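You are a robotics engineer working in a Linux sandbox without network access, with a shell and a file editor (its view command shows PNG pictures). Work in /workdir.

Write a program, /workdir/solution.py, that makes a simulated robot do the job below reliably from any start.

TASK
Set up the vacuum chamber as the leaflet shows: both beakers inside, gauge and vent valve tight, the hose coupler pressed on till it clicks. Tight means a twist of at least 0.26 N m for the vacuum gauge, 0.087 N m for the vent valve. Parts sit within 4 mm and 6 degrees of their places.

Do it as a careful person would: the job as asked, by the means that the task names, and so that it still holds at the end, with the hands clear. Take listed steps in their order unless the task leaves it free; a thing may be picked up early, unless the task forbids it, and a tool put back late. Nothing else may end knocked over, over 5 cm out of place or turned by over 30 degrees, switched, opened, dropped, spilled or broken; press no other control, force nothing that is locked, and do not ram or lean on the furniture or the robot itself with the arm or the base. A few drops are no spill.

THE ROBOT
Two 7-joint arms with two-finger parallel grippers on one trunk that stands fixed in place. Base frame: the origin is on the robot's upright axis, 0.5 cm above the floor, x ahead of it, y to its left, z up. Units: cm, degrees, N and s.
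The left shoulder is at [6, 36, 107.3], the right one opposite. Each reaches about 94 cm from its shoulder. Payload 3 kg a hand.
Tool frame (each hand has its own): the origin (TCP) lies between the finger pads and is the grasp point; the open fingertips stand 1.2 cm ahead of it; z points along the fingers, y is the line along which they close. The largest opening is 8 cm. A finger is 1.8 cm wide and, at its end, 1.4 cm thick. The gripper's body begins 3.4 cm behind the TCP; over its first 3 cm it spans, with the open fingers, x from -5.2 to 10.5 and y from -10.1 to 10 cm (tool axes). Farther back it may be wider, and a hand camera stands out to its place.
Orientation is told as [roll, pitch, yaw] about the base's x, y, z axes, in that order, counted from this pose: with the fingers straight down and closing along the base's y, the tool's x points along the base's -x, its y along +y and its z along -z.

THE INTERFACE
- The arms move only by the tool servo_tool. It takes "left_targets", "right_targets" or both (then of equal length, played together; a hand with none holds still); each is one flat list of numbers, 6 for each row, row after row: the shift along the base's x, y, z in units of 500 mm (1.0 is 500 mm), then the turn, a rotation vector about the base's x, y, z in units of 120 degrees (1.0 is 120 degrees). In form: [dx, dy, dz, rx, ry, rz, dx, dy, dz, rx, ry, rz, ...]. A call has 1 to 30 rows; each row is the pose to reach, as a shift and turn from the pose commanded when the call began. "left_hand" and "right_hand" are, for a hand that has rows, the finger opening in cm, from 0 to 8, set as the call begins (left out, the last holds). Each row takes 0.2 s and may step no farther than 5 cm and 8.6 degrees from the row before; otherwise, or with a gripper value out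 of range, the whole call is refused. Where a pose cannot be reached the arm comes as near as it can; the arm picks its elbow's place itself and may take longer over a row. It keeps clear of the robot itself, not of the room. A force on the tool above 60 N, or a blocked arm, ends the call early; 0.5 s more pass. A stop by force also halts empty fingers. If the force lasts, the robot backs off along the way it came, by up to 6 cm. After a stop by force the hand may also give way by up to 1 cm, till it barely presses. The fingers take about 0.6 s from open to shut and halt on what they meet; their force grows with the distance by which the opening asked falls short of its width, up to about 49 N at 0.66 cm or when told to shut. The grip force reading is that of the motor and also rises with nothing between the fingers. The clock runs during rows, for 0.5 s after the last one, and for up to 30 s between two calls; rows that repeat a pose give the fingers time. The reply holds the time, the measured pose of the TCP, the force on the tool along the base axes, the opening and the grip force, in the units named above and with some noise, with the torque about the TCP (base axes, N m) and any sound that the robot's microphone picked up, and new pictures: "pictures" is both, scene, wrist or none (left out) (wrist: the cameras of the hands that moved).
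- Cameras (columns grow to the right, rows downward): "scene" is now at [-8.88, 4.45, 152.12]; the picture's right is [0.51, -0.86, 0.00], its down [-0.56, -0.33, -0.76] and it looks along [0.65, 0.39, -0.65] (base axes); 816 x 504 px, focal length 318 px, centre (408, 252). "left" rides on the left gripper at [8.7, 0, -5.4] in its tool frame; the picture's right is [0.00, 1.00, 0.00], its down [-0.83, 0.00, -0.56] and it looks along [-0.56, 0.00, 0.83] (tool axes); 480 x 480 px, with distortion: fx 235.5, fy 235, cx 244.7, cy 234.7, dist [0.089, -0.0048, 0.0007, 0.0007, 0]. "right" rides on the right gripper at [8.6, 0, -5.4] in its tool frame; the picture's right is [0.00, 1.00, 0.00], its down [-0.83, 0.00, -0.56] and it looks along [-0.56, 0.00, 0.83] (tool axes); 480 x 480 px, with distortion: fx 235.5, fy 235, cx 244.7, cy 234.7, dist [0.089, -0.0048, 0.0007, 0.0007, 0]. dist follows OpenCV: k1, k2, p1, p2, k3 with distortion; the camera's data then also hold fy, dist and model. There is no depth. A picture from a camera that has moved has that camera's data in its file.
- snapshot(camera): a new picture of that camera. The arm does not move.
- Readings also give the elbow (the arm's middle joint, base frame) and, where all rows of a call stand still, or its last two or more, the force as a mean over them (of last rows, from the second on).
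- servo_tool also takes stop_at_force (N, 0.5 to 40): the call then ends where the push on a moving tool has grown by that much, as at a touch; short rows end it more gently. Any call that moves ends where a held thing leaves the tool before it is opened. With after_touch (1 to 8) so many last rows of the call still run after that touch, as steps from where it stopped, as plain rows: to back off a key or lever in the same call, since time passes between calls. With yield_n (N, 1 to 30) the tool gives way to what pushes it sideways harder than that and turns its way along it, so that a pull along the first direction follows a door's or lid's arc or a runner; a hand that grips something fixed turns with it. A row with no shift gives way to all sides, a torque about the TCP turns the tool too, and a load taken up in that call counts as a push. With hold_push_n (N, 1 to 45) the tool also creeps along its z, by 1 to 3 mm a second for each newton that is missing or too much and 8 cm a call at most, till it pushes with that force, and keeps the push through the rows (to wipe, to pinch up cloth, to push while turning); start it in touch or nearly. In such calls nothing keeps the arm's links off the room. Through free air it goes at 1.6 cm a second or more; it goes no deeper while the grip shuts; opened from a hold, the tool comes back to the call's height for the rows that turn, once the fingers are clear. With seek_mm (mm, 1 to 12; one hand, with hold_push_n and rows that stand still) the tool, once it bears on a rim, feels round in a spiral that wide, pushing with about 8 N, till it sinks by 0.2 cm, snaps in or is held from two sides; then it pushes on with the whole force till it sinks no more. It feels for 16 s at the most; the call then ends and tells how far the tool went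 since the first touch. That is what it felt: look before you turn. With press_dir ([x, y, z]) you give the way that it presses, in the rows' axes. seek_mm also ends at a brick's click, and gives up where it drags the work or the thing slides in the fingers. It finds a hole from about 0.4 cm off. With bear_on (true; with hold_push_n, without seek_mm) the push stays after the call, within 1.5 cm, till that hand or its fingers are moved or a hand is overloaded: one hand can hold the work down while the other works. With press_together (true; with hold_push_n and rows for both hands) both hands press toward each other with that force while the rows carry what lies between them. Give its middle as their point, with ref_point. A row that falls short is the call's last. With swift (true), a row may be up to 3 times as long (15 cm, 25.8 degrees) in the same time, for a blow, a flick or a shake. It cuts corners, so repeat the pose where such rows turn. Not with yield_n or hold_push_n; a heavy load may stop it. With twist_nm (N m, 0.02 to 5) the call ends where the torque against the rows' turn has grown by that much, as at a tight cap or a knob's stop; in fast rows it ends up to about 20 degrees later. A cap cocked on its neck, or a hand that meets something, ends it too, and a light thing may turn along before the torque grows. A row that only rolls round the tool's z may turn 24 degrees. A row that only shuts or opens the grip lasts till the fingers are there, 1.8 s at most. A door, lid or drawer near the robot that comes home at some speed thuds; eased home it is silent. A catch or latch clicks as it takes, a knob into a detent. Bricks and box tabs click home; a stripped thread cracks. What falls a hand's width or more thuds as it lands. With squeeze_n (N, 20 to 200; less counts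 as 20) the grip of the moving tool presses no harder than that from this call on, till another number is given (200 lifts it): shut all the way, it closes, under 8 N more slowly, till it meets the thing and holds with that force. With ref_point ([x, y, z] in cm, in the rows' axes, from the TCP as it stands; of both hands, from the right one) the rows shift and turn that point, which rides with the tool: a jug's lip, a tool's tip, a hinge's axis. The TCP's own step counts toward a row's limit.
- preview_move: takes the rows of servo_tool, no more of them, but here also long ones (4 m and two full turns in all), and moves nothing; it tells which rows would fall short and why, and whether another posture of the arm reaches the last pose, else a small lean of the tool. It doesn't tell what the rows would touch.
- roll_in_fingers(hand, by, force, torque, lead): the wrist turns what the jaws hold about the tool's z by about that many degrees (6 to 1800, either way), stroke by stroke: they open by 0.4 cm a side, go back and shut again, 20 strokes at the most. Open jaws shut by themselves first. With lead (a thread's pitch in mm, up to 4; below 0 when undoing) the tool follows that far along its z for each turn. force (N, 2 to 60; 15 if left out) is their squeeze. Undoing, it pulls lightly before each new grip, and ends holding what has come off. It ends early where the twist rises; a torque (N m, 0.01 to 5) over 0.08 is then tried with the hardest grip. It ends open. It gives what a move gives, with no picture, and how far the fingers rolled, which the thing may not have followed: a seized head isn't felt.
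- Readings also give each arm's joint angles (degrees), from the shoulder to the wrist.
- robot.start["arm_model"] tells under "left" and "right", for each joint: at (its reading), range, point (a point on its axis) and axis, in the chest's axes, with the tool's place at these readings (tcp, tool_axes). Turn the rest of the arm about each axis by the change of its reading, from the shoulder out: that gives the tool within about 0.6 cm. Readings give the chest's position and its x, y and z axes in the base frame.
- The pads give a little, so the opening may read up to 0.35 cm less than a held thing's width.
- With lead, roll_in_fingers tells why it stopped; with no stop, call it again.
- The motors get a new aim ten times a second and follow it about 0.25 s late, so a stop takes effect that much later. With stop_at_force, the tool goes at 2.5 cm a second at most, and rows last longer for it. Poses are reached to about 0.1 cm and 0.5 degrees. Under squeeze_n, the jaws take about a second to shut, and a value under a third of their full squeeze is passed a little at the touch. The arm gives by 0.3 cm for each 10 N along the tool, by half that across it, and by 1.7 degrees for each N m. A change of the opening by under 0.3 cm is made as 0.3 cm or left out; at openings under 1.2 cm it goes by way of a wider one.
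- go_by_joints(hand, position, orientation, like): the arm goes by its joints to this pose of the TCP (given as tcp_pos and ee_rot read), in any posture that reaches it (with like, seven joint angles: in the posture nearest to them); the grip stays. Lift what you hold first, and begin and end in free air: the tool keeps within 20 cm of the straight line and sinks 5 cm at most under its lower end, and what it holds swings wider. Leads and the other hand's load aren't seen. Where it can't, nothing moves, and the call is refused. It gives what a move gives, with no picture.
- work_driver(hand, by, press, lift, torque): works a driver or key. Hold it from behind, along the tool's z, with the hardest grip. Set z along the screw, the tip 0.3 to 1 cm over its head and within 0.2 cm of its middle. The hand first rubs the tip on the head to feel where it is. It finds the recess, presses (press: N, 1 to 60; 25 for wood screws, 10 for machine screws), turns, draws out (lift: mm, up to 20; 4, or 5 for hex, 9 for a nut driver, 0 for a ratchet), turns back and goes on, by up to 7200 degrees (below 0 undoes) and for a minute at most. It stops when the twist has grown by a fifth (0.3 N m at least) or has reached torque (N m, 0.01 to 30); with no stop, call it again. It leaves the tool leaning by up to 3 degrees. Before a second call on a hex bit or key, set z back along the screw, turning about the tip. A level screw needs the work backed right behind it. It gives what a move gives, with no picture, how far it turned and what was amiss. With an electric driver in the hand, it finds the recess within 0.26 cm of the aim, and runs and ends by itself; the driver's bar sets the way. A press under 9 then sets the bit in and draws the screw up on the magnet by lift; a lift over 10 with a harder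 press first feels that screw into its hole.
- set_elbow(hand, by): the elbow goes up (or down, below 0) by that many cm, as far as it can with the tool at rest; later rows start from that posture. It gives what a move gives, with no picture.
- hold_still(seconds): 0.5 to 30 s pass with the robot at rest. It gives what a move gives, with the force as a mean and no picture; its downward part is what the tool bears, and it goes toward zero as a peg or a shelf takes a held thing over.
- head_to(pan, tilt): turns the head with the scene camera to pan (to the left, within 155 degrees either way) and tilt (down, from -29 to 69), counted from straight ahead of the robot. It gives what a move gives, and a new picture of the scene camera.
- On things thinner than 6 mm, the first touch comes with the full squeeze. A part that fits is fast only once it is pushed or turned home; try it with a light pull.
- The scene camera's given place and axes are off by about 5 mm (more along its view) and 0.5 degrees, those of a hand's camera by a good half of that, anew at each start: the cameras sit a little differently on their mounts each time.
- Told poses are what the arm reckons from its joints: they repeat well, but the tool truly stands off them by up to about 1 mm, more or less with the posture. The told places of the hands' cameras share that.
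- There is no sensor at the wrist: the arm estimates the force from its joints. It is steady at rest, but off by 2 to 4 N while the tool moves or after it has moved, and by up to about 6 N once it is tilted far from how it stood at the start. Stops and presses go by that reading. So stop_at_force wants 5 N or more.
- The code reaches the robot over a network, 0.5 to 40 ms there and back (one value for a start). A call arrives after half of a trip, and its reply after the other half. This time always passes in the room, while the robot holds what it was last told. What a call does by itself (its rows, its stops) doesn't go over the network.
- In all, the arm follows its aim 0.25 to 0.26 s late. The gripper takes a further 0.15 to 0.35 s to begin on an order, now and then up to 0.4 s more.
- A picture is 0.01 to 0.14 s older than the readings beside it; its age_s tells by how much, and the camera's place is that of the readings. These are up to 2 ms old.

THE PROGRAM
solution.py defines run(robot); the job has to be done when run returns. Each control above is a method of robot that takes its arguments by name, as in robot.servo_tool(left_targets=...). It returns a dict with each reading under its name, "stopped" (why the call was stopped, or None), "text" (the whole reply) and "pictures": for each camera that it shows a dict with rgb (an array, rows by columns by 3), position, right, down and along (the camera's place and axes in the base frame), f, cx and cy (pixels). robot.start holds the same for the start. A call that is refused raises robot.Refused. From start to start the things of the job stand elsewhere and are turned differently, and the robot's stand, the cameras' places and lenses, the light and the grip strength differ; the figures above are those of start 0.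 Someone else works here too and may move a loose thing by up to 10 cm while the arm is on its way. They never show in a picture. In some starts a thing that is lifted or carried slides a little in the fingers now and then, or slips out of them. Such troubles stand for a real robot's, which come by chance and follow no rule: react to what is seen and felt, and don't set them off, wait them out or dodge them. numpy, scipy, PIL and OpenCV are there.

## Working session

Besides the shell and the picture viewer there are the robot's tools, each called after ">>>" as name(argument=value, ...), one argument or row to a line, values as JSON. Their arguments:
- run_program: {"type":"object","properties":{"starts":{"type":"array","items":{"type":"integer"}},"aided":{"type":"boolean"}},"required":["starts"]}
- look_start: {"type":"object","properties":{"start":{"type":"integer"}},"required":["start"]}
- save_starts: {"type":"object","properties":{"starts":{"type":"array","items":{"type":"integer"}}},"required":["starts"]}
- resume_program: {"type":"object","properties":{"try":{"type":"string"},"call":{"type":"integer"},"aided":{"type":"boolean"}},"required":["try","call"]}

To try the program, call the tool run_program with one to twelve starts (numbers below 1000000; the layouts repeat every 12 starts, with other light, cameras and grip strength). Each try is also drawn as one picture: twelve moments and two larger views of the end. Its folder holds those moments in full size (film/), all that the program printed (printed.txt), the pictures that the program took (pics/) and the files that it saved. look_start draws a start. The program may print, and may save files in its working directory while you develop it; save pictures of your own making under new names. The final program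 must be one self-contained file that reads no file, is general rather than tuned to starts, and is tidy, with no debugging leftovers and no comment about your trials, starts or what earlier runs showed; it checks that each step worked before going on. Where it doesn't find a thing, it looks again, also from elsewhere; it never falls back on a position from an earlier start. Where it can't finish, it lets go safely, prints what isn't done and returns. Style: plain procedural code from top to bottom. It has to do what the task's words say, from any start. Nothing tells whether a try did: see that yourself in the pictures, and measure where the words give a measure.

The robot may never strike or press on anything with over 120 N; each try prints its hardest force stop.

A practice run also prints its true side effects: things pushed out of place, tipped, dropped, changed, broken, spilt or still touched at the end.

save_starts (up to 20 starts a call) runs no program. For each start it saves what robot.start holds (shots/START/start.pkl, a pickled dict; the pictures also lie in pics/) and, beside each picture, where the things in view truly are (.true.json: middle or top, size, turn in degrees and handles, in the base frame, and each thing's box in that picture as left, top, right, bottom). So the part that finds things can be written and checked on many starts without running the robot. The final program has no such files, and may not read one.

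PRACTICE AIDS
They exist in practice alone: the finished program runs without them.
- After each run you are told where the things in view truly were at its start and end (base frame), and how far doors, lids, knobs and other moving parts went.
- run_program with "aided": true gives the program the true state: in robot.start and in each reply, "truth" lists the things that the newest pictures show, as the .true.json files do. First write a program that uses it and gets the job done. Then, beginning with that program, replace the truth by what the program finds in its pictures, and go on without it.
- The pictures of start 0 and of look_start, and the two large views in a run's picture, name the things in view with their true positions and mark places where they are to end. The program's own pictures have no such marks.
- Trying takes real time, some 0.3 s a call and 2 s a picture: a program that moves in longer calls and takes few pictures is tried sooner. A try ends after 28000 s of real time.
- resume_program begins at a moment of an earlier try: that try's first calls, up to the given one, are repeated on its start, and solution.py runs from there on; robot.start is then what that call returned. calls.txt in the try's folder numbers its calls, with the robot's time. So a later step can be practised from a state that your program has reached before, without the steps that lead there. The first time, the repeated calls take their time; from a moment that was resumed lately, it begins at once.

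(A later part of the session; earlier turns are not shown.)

>>> run_program(
  starts=[72,73,74,75,76,77,78,79,80,81,82,83],
  aided=true,
)

```text
start 72: the program ran to its end; ended at 1252 s after 578 calls; force stops 0; side effects: none; picture: runs/021_start72/film.png
truly, at the start (base frame, cm): vacuum pot middle [78.7, 37.2, 78.7], turned 113.0 degrees; cup carrier middle [56.3, 40.8, 78.0], turned 91.0 degrees; silicone beaker middle [67.0, 54.8, 77.5], turned -79.0 degrees; silicone beaker middle [75.3, 60.6, 77.5], turned 159.0 degrees; rim gasket middle [52.8, 68.3, 74.3], turned 10.0 degrees; chamber lid middle [65.8, 10.9, 76.5], turned -72.0 degrees; vacuum gauge middle [60.4, -15.2, 74.6], turned -43.0 degrees; vent valve middle [59.1, -5.9, 75.0], turned -41.0 degrees; hose coupler middle [72.4, -17.8, 77.5], turned -85.0 degrees; fittings holder middle [71.2, -11.1, 75.3], turned -85.0 degrees
truly, at the end (base frame, cm): vacuum pot middle [61.2, 33.5, 78.7], turned 115.0 degrees; cup carrier middle [61.3, 33.6, 78.5], turned 92.0 degrees; silicone beaker middle [61.6, 29.0, 78.5], turned -76.0 degrees; silicone beaker middle [61.2, 38.2, 78.5], turned 163.0 degrees; rim gasket middle [61.1, 33.5, 83.8], turned 9.0 degrees; chamber lid middle [61.0, 33.5, 87.0], turned -91.0 degrees; vacuum gauge middle [61.0, 33.5, 90.4], turned -34.0 degrees; vent valve middle [61.1, 39.5, 89.2], turned 77.0 degrees; hose coupler middle [61.4, 27.2, 90.2], turned -119.0 degrees
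Trying again: the gasket has moved
Trying again: the coupler did not go into its place
The chamber is set up.
cpu 56 s, real 1458 s, 97 pictures

start 73: the program ran to its end; ended at 1152 s after 523 calls; force stops 0; side effects: none; picture: runs/021_start73/film.png
truly, at the start (base frame, cm): vacuum pot middle [87.6, 8.5, 78.7], turned -82.0 degrees; cup carrier middle [64.9, 11.3, 78.0], turned 13.0 degrees; silicone beaker middle [74.2, 27.2, 77.5], turned -54.0 degrees; silicone beaker middle [81.8, 44.0, 77.5], turned 178.0 degrees; rim gasket middle [65.8, 42.9, 74.3], turned -78.0 degrees; chamber lid middle [70.3, -8.5, 76.5], turned -83.0 degrees; vacuum gauge middle [77.9, -39.8, 74.6], turned -21.0 degrees; vent valve middle [65.9, -24.5, 75.0], turned 81.0 degrees; hose coupler middle [76.5, -34.2, 77.5], turned -87.0 degrees; fittings holder middle [75.6, -27.4, 75.3], turned -87.0 degrees
truly, at the end (base frame, cm): vacuum pot middle [67.2, 13.5, 78.7], turned -79.0 degrees; cup carrier middle [67.4, 13.5, 78.5], turned -87.0 degrees; silicone beaker middle [67.7, 8.8, 78.5], turned -39.0 degrees; silicone beaker middle [67.2, 18.0, 78.5], turned 179.0 degrees; rim gasket middle [67.1, 13.5, 83.8], turned -79.0 degrees; chamber lid middle [67.0, 13.4, 87.0], turned -92.0 degrees; vacuum gauge middle [67.0, 13.4, 90.5], turned 75.0 degrees; vent valve middle [67.2, 19.4, 89.2], turned 76.0 degrees; hose coupler middle [67.3, 7.0, 90.2], turned -132.0 degrees
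The chamber is set up.
cpu 53 s, real 1376 s, 93 pictures

start 74: the program ran to its end; ended at 1171 s after 547 calls; force stops 0; side effects: none; picture: runs/021_start74/film.png
truly, at the start (base frame, cm): vacuum pot middle [86.8, 5.8, 79.6], turned -93.0 degrees; cup carrier middle [61.1, 15.4, 78.9], turned -173.0 degrees; silicone beaker middle [78.5, 22.0, 78.4], turned -22.0 degrees; silicone beaker middle [69.7, 35.7, 78.4], turned 14.0 degrees; rim gasket middle [65.7, 50.4, 75.2], turned 99.0 degrees; chamber lid middle [70.1, -10.8, 77.4], turned -79.0 degrees; vacuum gauge middle [66.0, -28.0, 75.5], turned 12.0 degrees; vent valve middle [79.0, -47.4, 75.9], turned 80.0 degrees; hose coupler middle [78.1, -36.4, 78.4], turned -71.0 degrees; fittings holder middle [75.7, -30.1, 76.2], turned -73.0 degrees
truly, at the end (base frame, cm): vacuum pot middle [67.2, 11.2, 79.6], turned -96.0 degrees; cup carrier middle [67.1, 11.1, 79.4], turned 91.0 degrees; silicone beaker middle [67.3, 6.4, 79.4], turned 8.0 degrees; silicone beaker middle [67.0, 15.6, 79.4], turned 14.0 degrees; rim gasket middle [67.1, 11.2, 84.7], turned 102.0 degrees; chamber lid middle [67.0, 11.2, 87.9], turned -90.0 degrees; vacuum gauge middle [67.0, 11.2, 91.3], turned -31.0 degrees; vent valve middle [67.0, 17.2, 90.1], turned 171.0 degrees; hose coupler middle [67.6, 5.4, 91.1], turned -72.0 degrees
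The chamber is set up.
cpu 48 s, real 1299 s, 92 pictures

start 75: the program ran to its end; ended at 1225 s after 564 calls; force stops 0; side effects: none; picture: runs/021_start75/film.png
truly, at the start (base frame, cm): vacuum pot middle [85.7, 3.6, 78.5], turned -84.0 degrees; cup carrier middle [63.2, 20.4, 77.8], turned 90.0 degrees; silicone beaker middle [85.2, 38.6, 77.3], turned 4.0 degrees; silicone beaker middle [81.6, 21.6, 77.3], turned -98.0 degrees; rim gasket middle [57.1, 45.8, 74.1], turned 85.0 degrees; chamber lid middle [67.0, -8.8, 76.3], turned -81.0 degrees; vacuum gauge middle [64.8, -26.6, 74.4], turned 162.0 degrees; vent valve middle [69.7, -44.5, 74.8], turned -66.0 degrees; hose coupler middle [74.8, -38.5, 77.3], turned -77.0 degrees; fittings holder middle [72.6, -32.0, 75.1], turned -77.0 degrees
truly, at the end (base frame, cm): vacuum pot middle [64.3, 12.9, 78.5], turned -86.0 degrees; cup carrier middle [64.5, 12.8, 78.3], turned 90.0 degrees; silicone beaker middle [64.7, 8.2, 78.3], turned -68.0 degrees; silicone beaker middle [64.7, 17.3, 78.3], turned -99.0 degrees; rim gasket middle [64.3, 12.9, 83.6], turned 85.0 degrees; chamber lid middle [64.4, 12.9, 86.8], turned -90.0 degrees; vacuum gauge middle [64.4, 12.9, 90.3], turned -151.0 degrees; vent valve middle [64.4, 18.9, 89.0], turned 99.0 degrees; hose coupler middle [64.9, 6.7, 90.0], turned -108.0 degrees
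Trying again: the second beaker has moved
The chamber is set up.
cpu 56 s, real 1374 s, 105 pictures

start 76: the program ran to its end; ended at 1240 s after 537 calls; force stops 0; side effects: none; picture: runs/021_start76/film.png
truly, at the start (base frame, cm): vacuum pot middle [83.3, 18.9, 79.5], turned -173.0 degrees; cup carrier middle [63.6, 21.4, 78.7], turned -85.0 degrees; silicone beaker middle [69.9, 7.7, 78.2], turned 150.0 degrees; silicone beaker middle [82.5, 36.1, 78.2], turned 42.0 degrees; rim gasket middle [62.8, 46.3, 75.0], turned -79.0 degrees; chamber lid middle [72.2, -8.7, 77.2], turned -80.0 degrees; vacuum gauge middle [61.8, -34.9, 75.3], turned 113.0 degrees; vent valve middle [68.1, -44.6, 75.7], turned -169.0 degrees; hose coupler middle [68.7, -38.9, 78.2], turned -86.0 degrees; fittings holder middle [67.7, -32.1, 76.0], turned -86.0 degrees
truly, at the end (base frame, cm): vacuum pot middle [64.0, 21.3, 79.5], turned -171.0 degrees; cup carrier middle [64.3, 21.3, 79.2], turned -88.0 degrees; silicone beaker middle [64.5, 16.9, 79.2], turned 134.0 degrees; silicone beaker middle [64.1, 25.9, 79.2], turned -4.0 degrees; rim gasket middle [64.0, 21.4, 84.5], turned -80.0 degrees; chamber lid middle [64.0, 21.5, 87.7], turned -87.0 degrees; vacuum gauge middle [64.0, 21.5, 91.2], turned 89.0 degrees; vent valve middle [63.7, 27.5, 89.9], turned 41.0 degrees; hose coupler middle [64.9, 15.2, 90.9], turned -118.0 degrees
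Trying again: the carrier has moved
The chamber is set up.
cpu 56 s, real 1350 s, 100 pictures

start 77: the program ran to its end; ended at 1269 s after 583 calls; force stops 0; side effects: none; picture: runs/021_start77/film.png
truly, at the start (base frame, cm): vacuum pot middle [86.5, 2.0, 79.3], turned -77.0 degrees; cup carrier middle [65.3, 15.0, 78.6], turned -97.0 degrees; silicone beaker middle [60.4, 28.9, 78.1], turned -101.0 degrees; silicone beaker middle [82.1, 18.1, 78.1], turned 33.0 degrees; rim gasket middle [60.8, 45.4, 74.9], turned 76.0 degrees; chamber lid middle [65.4, -11.2, 77.1], turned -92.0 degrees; vacuum gauge middle [54.5, -24.5, 75.2], turned 148.0 degrees; vent valve middle [57.6, -45.6, 75.6], turned 16.0 degrees; hose coupler middle [66.0, -41.8, 78.1], turned -96.0 degrees; fittings holder middle [66.2, -35.0, 75.9], turned -96.0 degrees
truly, at the end (base frame, cm): vacuum pot middle [64.7, 11.2, 79.3], turned -76.0 degrees; cup carrier middle [64.9, 11.4, 79.1], turned 92.0 degrees; silicone beaker middle [64.8, 15.9, 79.1], turned -102.0 degrees; silicone beaker middle [65.0, 6.8, 79.1], turned 76.0 degrees; rim gasket middle [64.6, 11.2, 84.4], turned 75.0 degrees; chamber lid middle [64.5, 11.2, 87.6], turned -90.0 degrees; vacuum gauge middle [64.5, 11.2, 91.1], turned -153.0 degrees; vent valve middle [64.5, 17.2, 89.8], turned 104.0 degrees; hose coupler middle [65.6, -41.6, 79.7], turned -102.0 degrees
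Trying again: the carrier slipped out of the fingers
Trying again: the coupler slipped out of the fingers
Stopped: the coupler was not found. Not done: coupler
cpu 54 s, real 1339 s, 123 pictures

start 78: the program ran to its end; ended at 1181 s after 534 calls; force stops 0; side effects: none; picture: runs/021_start78/film.png
truly, at the start (base frame, cm): vacuum pot middle [86.4, -1.4, 79.3], turned -98.0 degrees; cup carrier middle [65.8, 22.8, 78.5], turned -100.0 degrees; silicone beaker middle [71.6, 4.9, 78.1], turned 20.0 degrees; silicone beaker middle [84.7, 18.3, 78.1], turned 56.0 degrees; rim gasket middle [72.3, 44.4, 74.8], turned 1.0 degrees; chamber lid middle [64.8, -10.6, 77.0], turned -88.0 degrees; vacuum gauge middle [62.1, -36.6, 75.1], turned -159.0 degrees; vent valve middle [55.9, -29.5, 75.5], turned -126.0 degrees; hose coupler middle [67.6, -42.6, 78.0], turned -88.0 degrees; fittings holder middle [66.8, -35.8, 75.8], turned -88.0 degrees
truly, at the end (base frame, cm): vacuum pot middle [67.3, 11.3, 79.3], turned -94.0 degrees; cup carrier middle [67.4, 11.3, 79.0], turned -88.0 degrees; silicone beaker middle [67.7, 6.7, 79.1], turned 38.0 degrees; silicone beaker middle [67.3, 15.8, 79.1], turned 102.0 degrees; rim gasket middle [67.2, 11.3, 84.3], turned -1.0 degrees; chamber lid middle [67.2, 11.3, 87.5], turned -88.0 degrees; vacuum gauge middle [67.2, 11.3, 91.0], turned -32.0 degrees; vent valve middle [67.0, 17.3, 89.8], turned 160.0 degrees; hose coupler middle [68.0, 5.5, 90.8], turned -76.0 degrees
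The chamber is set up.
cpu 48 s, real 1299 s, 96 pictures

start 79: the program ran to its end; ended at 1248 s after 553 calls; force stops 0; side effects: none; picture: runs/021_start79/film.png
truly, at the start (base frame, cm): vacuum pot middle [84.3, 12.5, 79.6], turned 1.0 degrees; cup carrier middle [62.2, 13.6, 78.8], turned 163.0 degrees; silicone beaker middle [82.9, 27.7, 78.3], turned -54.0 degrees; silicone beaker middle [81.4, 48.7, 78.3], turned -37.0 degrees; rim gasket middle [62.5, 40.2, 75.1], turned -77.0 degrees; chamber lid middle [67.0, -13.6, 77.3], turned -84.0 degrees; vacuum gauge middle [71.3, -47.6, 75.4], turned -154.0 degrees; vent valve middle [63.1, -32.9, 75.8], turned 66.0 degrees; hose coupler middle [71.8, -39.8, 78.3], turned -89.0 degrees; fittings holder middle [71.2, -33.0, 76.1], turned -89.0 degrees
truly, at the end (base frame, cm): vacuum pot middle [66.2, 8.6, 79.6], turned -4.0 degrees; cup carrier middle [66.4, 8.4, 79.3], turned 87.0 degrees; silicone beaker middle [66.2, 3.8, 79.3], turned -115.0 degrees; silicone beaker middle [66.7, 12.9, 79.3], turned -37.0 degrees; rim gasket middle [66.1, 8.5, 84.6], turned -76.0 degrees; chamber lid middle [66.1, 8.6, 87.8], turned -96.0 degrees; vacuum gauge middle [66.1, 8.6, 91.3], turned 28.0 degrees; vent valve middle [66.7, 14.6, 90.0], turned 73.0 degrees; hose coupler middle [66.0, 2.5, 91.0], turned -106.0 degrees
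Trying again: the gauge slipped out of the fingers
The chamber is set up.
cpu 55 s, real 1313 s, 105 pictures

start 80: the program ran to its end; ended at 1297 s after 598 calls; force stops 0; side effects: none; picture: runs/021_start80/film.png
truly, at the start (base frame, cm): vacuum pot middle [85.2, 28.2, 78.5], turned 14.0 degrees; cup carrier middle [63.6, 29.8, 77.8], turned -96.0 degrees; silicone beaker middle [89.3, 46.2, 77.3], turned -96.0 degrees; silicone beaker middle [81.5, 49.7, 77.3], turned -174.0 degrees; rim gasket middle [64.3, 55.9, 74.1], turned 109.0 degrees; chamber lid middle [75.0, 2.5, 76.3], turned -84.0 degrees; vacuum gauge middle [58.1, -22.7, 74.4], turned 4.0 degrees; vent valve middle [60.1, -14.1, 74.8], turned 29.0 degrees; hose coupler middle [70.9, -27.4, 77.3], turned -88.0 degrees; fittings holder middle [70.1, -20.6, 75.1], turned -88.0 degrees
truly, at the end (base frame, cm): vacuum pot middle [66.3, 22.0, 78.5], turned 13.0 degrees; cup carrier middle [66.6, 22.1, 78.3], turned -92.0 degrees; silicone beaker middle [66.7, 26.5, 78.3], turned 159.0 degrees; silicone beaker middle [66.5, 17.5, 78.3], turned 29.0 degrees; rim gasket middle [66.2, 21.9, 83.6], turned 108.0 degrees; chamber lid middle [66.1, 21.9, 86.8], turned -91.0 degrees; vacuum gauge middle [66.1, 21.9, 90.3], turned -180.0 degrees; vent valve middle [66.3, 27.9, 89.0], turned 83.0 degrees; hose coupler middle [66.2, 15.3, 90.0], turned -163.0 degrees
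Trying again: the first beaker slipped out of the fingers
The chamber is set up.
cpu 66 s, real 1425 s, 106 pictures

start 81: the program ran to its end; ended at 1231 s after 552 calls; force stops 0; side effects: none; picture: runs/021_start81/film.png
truly, at the start (base frame, cm): vacuum pot middle [84.6, -2.1, 78.3], turned -87.0 degrees; cup carrier middle [64.8, 15.4, 77.6], turned -98.0 degrees; silicone beaker middle [62.3, 1.0, 77.1], turned 105.0 degrees; silicone beaker middle [81.7, 14.1, 77.1], turned 118.0 degrees; rim gasket middle [79.9, 36.5, 73.9], turned 97.0 degrees; chamber lid middle [61.6, -17.1, 76.1], turned -94.0 degrees; vacuum gauge middle [53.4, -32.2, 74.2], turned -14.0 degrees; vent valve middle [61.7, -54.4, 74.6], turned 85.0 degrees; hose coupler middle [59.7, -47.6, 77.1], turned -100.0 degrees; fittings holder middle [60.3, -40.8, 74.9], turned -100.0 degrees
truly, at the end (base frame, cm): vacuum pot middle [67.1, 7.3, 78.3], turned -80.0 degrees; cup carrier middle [67.0, 7.3, 78.1], turned -82.0 degrees; silicone beaker middle [67.8, 2.8, 78.1], turned -21.0 degrees; silicone beaker middle [66.3, 12.0, 78.1], turned 128.0 degrees; rim gasket middle [67.1, 7.2, 83.4], turned 97.0 degrees; chamber lid middle [67.1, 7.3, 86.6], turned -82.0 degrees; vacuum gauge middle [67.1, 7.3, 90.0], turned 74.0 degrees; vent valve middle [66.2, 13.2, 88.8], turned 149.0 degrees; hose coupler middle [68.5, 1.1, 89.8], turned -119.0 degrees; fittings holder middle [60.3, -40.8, 74.9], turned -100.0 degrees
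The chamber is set up.
cpu 54 s, real 1359 s, 101 pictures

start 82: the program ran to its end; ended at 1160 s after 521 calls; force stops 0; side effects: none; picture: runs/021_start82/film.png
truly, at the start (base frame, cm): vacuum pot middle [79.3, 33.1, 79.7], turned -49.0 degrees; cup carrier middle [54.9, 41.7, 79.0], turned -74.0 degrees; silicone beaker middle [68.0, 49.1, 78.5], turned -55.0 degrees; silicone beaker middle [81.3, 50.6, 78.5], turned -15.0 degrees; rim gasket middle [55.2, 69.8, 75.3], turned 62.0 degrees; chamber lid middle [62.7, 8.5, 77.5], turned -77.0 degrees; vacuum gauge middle [81.1, 15.3, 75.6], turned -159.0 degrees; vent valve middle [73.3, -21.1, 76.0], turned 172.0 degrees; hose coupler middle [71.3, -16.4, 78.5], turned -78.0 degrees; fittings holder middle [69.3, -9.9, 76.3], turned -78.0 degrees
truly, at the end (base frame, cm): vacuum pot middle [60.3, 31.4, 79.7], turned -47.0 degrees; cup carrier middle [60.5, 31.4, 79.5], turned -88.0 degrees; silicone beaker middle [60.8, 26.9, 79.5], turned -82.0 degrees; silicone beaker middle [60.5, 36.1, 79.5], turned -11.0 degrees; rim gasket middle [60.2, 31.5, 84.8], turned 61.0 degrees; chamber lid middle [60.1, 31.5, 88.0], turned -89.0 degrees; vacuum gauge middle [60.1, 31.5, 91.5], turned 30.0 degrees; vent valve middle [60.1, 37.5, 90.2], turned 109.0 degrees; hose coupler middle [60.7, 25.8, 91.2], turned -62.0 degrees
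Trying again: the second beaker has moved
The chamber is set up.
cpu 56 s, real 1286 s, 96 pictures

start 83: the program ran to its end; ended at 1170 s after 529 calls; force stops 0; side effects: none; picture: runs/021_start83/film.png
truly, at the start (base frame, cm): vacuum pot middle [85.6, 8.5, 80.0], turned 179.0 degrees; cup carrier middle [60.6, 22.8, 79.3], turned 80.0 degrees; silicone beaker middle [84.0, 55.3, 78.8], turned -88.0 degrees; silicone beaker middle [83.6, 26.3, 78.8], turned -115.0 degrees; rim gasket middle [61.4, 53.7, 75.6], turned 115.0 degrees; chamber lid middle [64.4, -2.5, 77.8], turned -86.0 degrees; vacuum gauge middle [75.2, -41.3, 75.9], turned -124.0 degrees; vent valve middle [58.5, -29.0, 76.3], turned -48.0 degrees; hose coupler middle [68.5, -37.1, 78.8], turned -82.0 degrees; fittings holder middle [67.0, -30.4, 76.6], turned -82.0 degrees
truly, at the end (base frame, cm): vacuum pot middle [65.1, 19.0, 80.0], turned 177.0 degrees; cup carrier middle [65.3, 19.0, 79.8], turned 91.0 degrees; silicone beaker middle [65.6, 14.4, 79.8], turned -178.0 degrees; silicone beaker middle [65.1, 23.6, 79.8], turned -70.0 degrees; rim gasket middle [65.0, 19.0, 85.1], turned 107.0 degrees; chamber lid middle [64.9, 19.1, 88.3], turned -98.0 degrees; vacuum gauge middle [64.9, 19.1, 91.7], turned 66.0 degrees; vent valve middle [65.7, 25.0, 90.5], turned 76.0 degrees; hose coupler middle [64.6, 13.3, 91.5], turned -70.0 degrees
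The chamber is set up.
cpu 50 s, real 1328 s, 96 pictures
```

```bash
cd /workdir/dev && ./lg 021 77 | tail -40
```

```text
 370 836 screw_in valve
 374 842 refit -> True v[84, 85] valve c[64.45 17.14 90.18] y0 t3.2 m82 | err [0.05 -0.06 0.08] y104.0 t0
 374 842 refit -> True v[84, 85] lid c[64.53 11.24 87.54] y-89 t0.3 m69 | err [0.03 0.04 -0.06] y-89.0 t0
 374 842 seated -> True [array([-0.01, -0.23, 0.08])]
 380 857 turn_fitting -> False by 100 to 100
 386 871 turn_fitting -> False by 100 to 200
 392 885 turn_fitting -> False by 99 to 300
 398 899 turn_fitting -> False by 100 to 400
 404 915 turn_fitting -> False by 100 to 500
 410 930 turn_fitting -> False by 100 to 600
 416 945 turn_fitting -> False by 100 to 700
 422 954 ! stopped in row 15 (left hand): the torque grew by the amount asked; th [64.45, 17.24, 91.92] F [0.0, 0.6, -0.2] Tz 0.32
 426 962 twist_tight -> False
 428 967 turn_fitting -> False by 100 to 800
 434 981 turn_fitting -> False by 99 to 900
 444 1008 turn_fitting -> False by 100 to 1000
 452 1025 ! stopped in row 29 (left hand): the torque grew by the amount asked; th [64.52, 17.25, 91.88] F [0.1, 0.4, 1.4] Tz 0.16
 458 1036 twist_tight -> True
 458 1036 turn_fitting -> True by 81 to 1082
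 465 1048 refit -> True v[86, 87] valve c[64.48 17.21 89.93] y-120 t1.5 m88 | err [-0.02 0.01 0.13] y104.0 t0
 465 1048 refit -> True v[86, 87] lid c[64.5 11.25 87.54] y-89 t0.3 m68 | err [-0. 0.05 -0.06] y-90.0 t0
 465 1048 seated -> True [array([-0.02, -0.1 , -0.18])]
 465 1048 screw_in -> True
 465 1048 place_part coupler
 470 1059 refit -> True v[88, 89] coupler c[66.04 -41.72 78.09] y-95 t0.0 m86 | err [0.04 0.08 -0.01] y-96.0 t0
 470 1059 seated -> False [array([0.93, -46.91, -12.63])]
 470 1059 first_in_reach -> right coupler w2.1 o4.3 [65.44 -41.66 79.49] yaw 154 lean 0 => [64.51 5.25 92.12] yaw 123 lean 0 cost 1.1/2.1 of 12
 474 1074 refit -> True v[88, 89, 90] coupler c[66.03 -41.72 78.09] y-95 t0.0 m79 | err [0.03 0.08 -0.01] y-96.0 t0
 476 1080 take -> gap 2.09 hold [-0.04 -0.01 3.4] [-147.4 -103.02 0.59]
 478 1081 ! stopped in row 4 (right hand): the held thing left the tool; the comma [65.4, -41.72, 88.96] F [0.3, 0.2, -0.1] Tz -0.03
 478 1082 place_part RAISED the coupler slipped out of the fingers
 478 1082 recover None
 480 1086 place_part coupler
 484 1095 refit -> False v[91, 92] coupler c[65.94 -41.73 76.1] y-95 t0.0 m79 | err [0.34 -0.13 -3.6] y-102.0 t6
 484 1095 search -> False coupler c[65.94 -41.73 76.1] y-95 t0.0 m79 | err [0.34 -0.13 -3.6] y-102.0 t6
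 488 1104 search -> False coupler c[65.94 -41.73 76.1] y-95 t0.0 m79 | err [0.34 -0.13 -3.6] y-102.0 t6
 528 1179 search -> False coupler c[65.94 -41.73 76.1] y-95 t0.0 m79 | err [0.34 -0.13 -3.6] y-102.0 t6
 568 1260 search -> False coupler c[65.94 -41.73 76.1] y-95 t0.0 m79 | err [0.34 -0.13 -3.6] y-102.0 t6
 568 1260 place_part RAISED the coupler was not found
 568 1260 recover None
```

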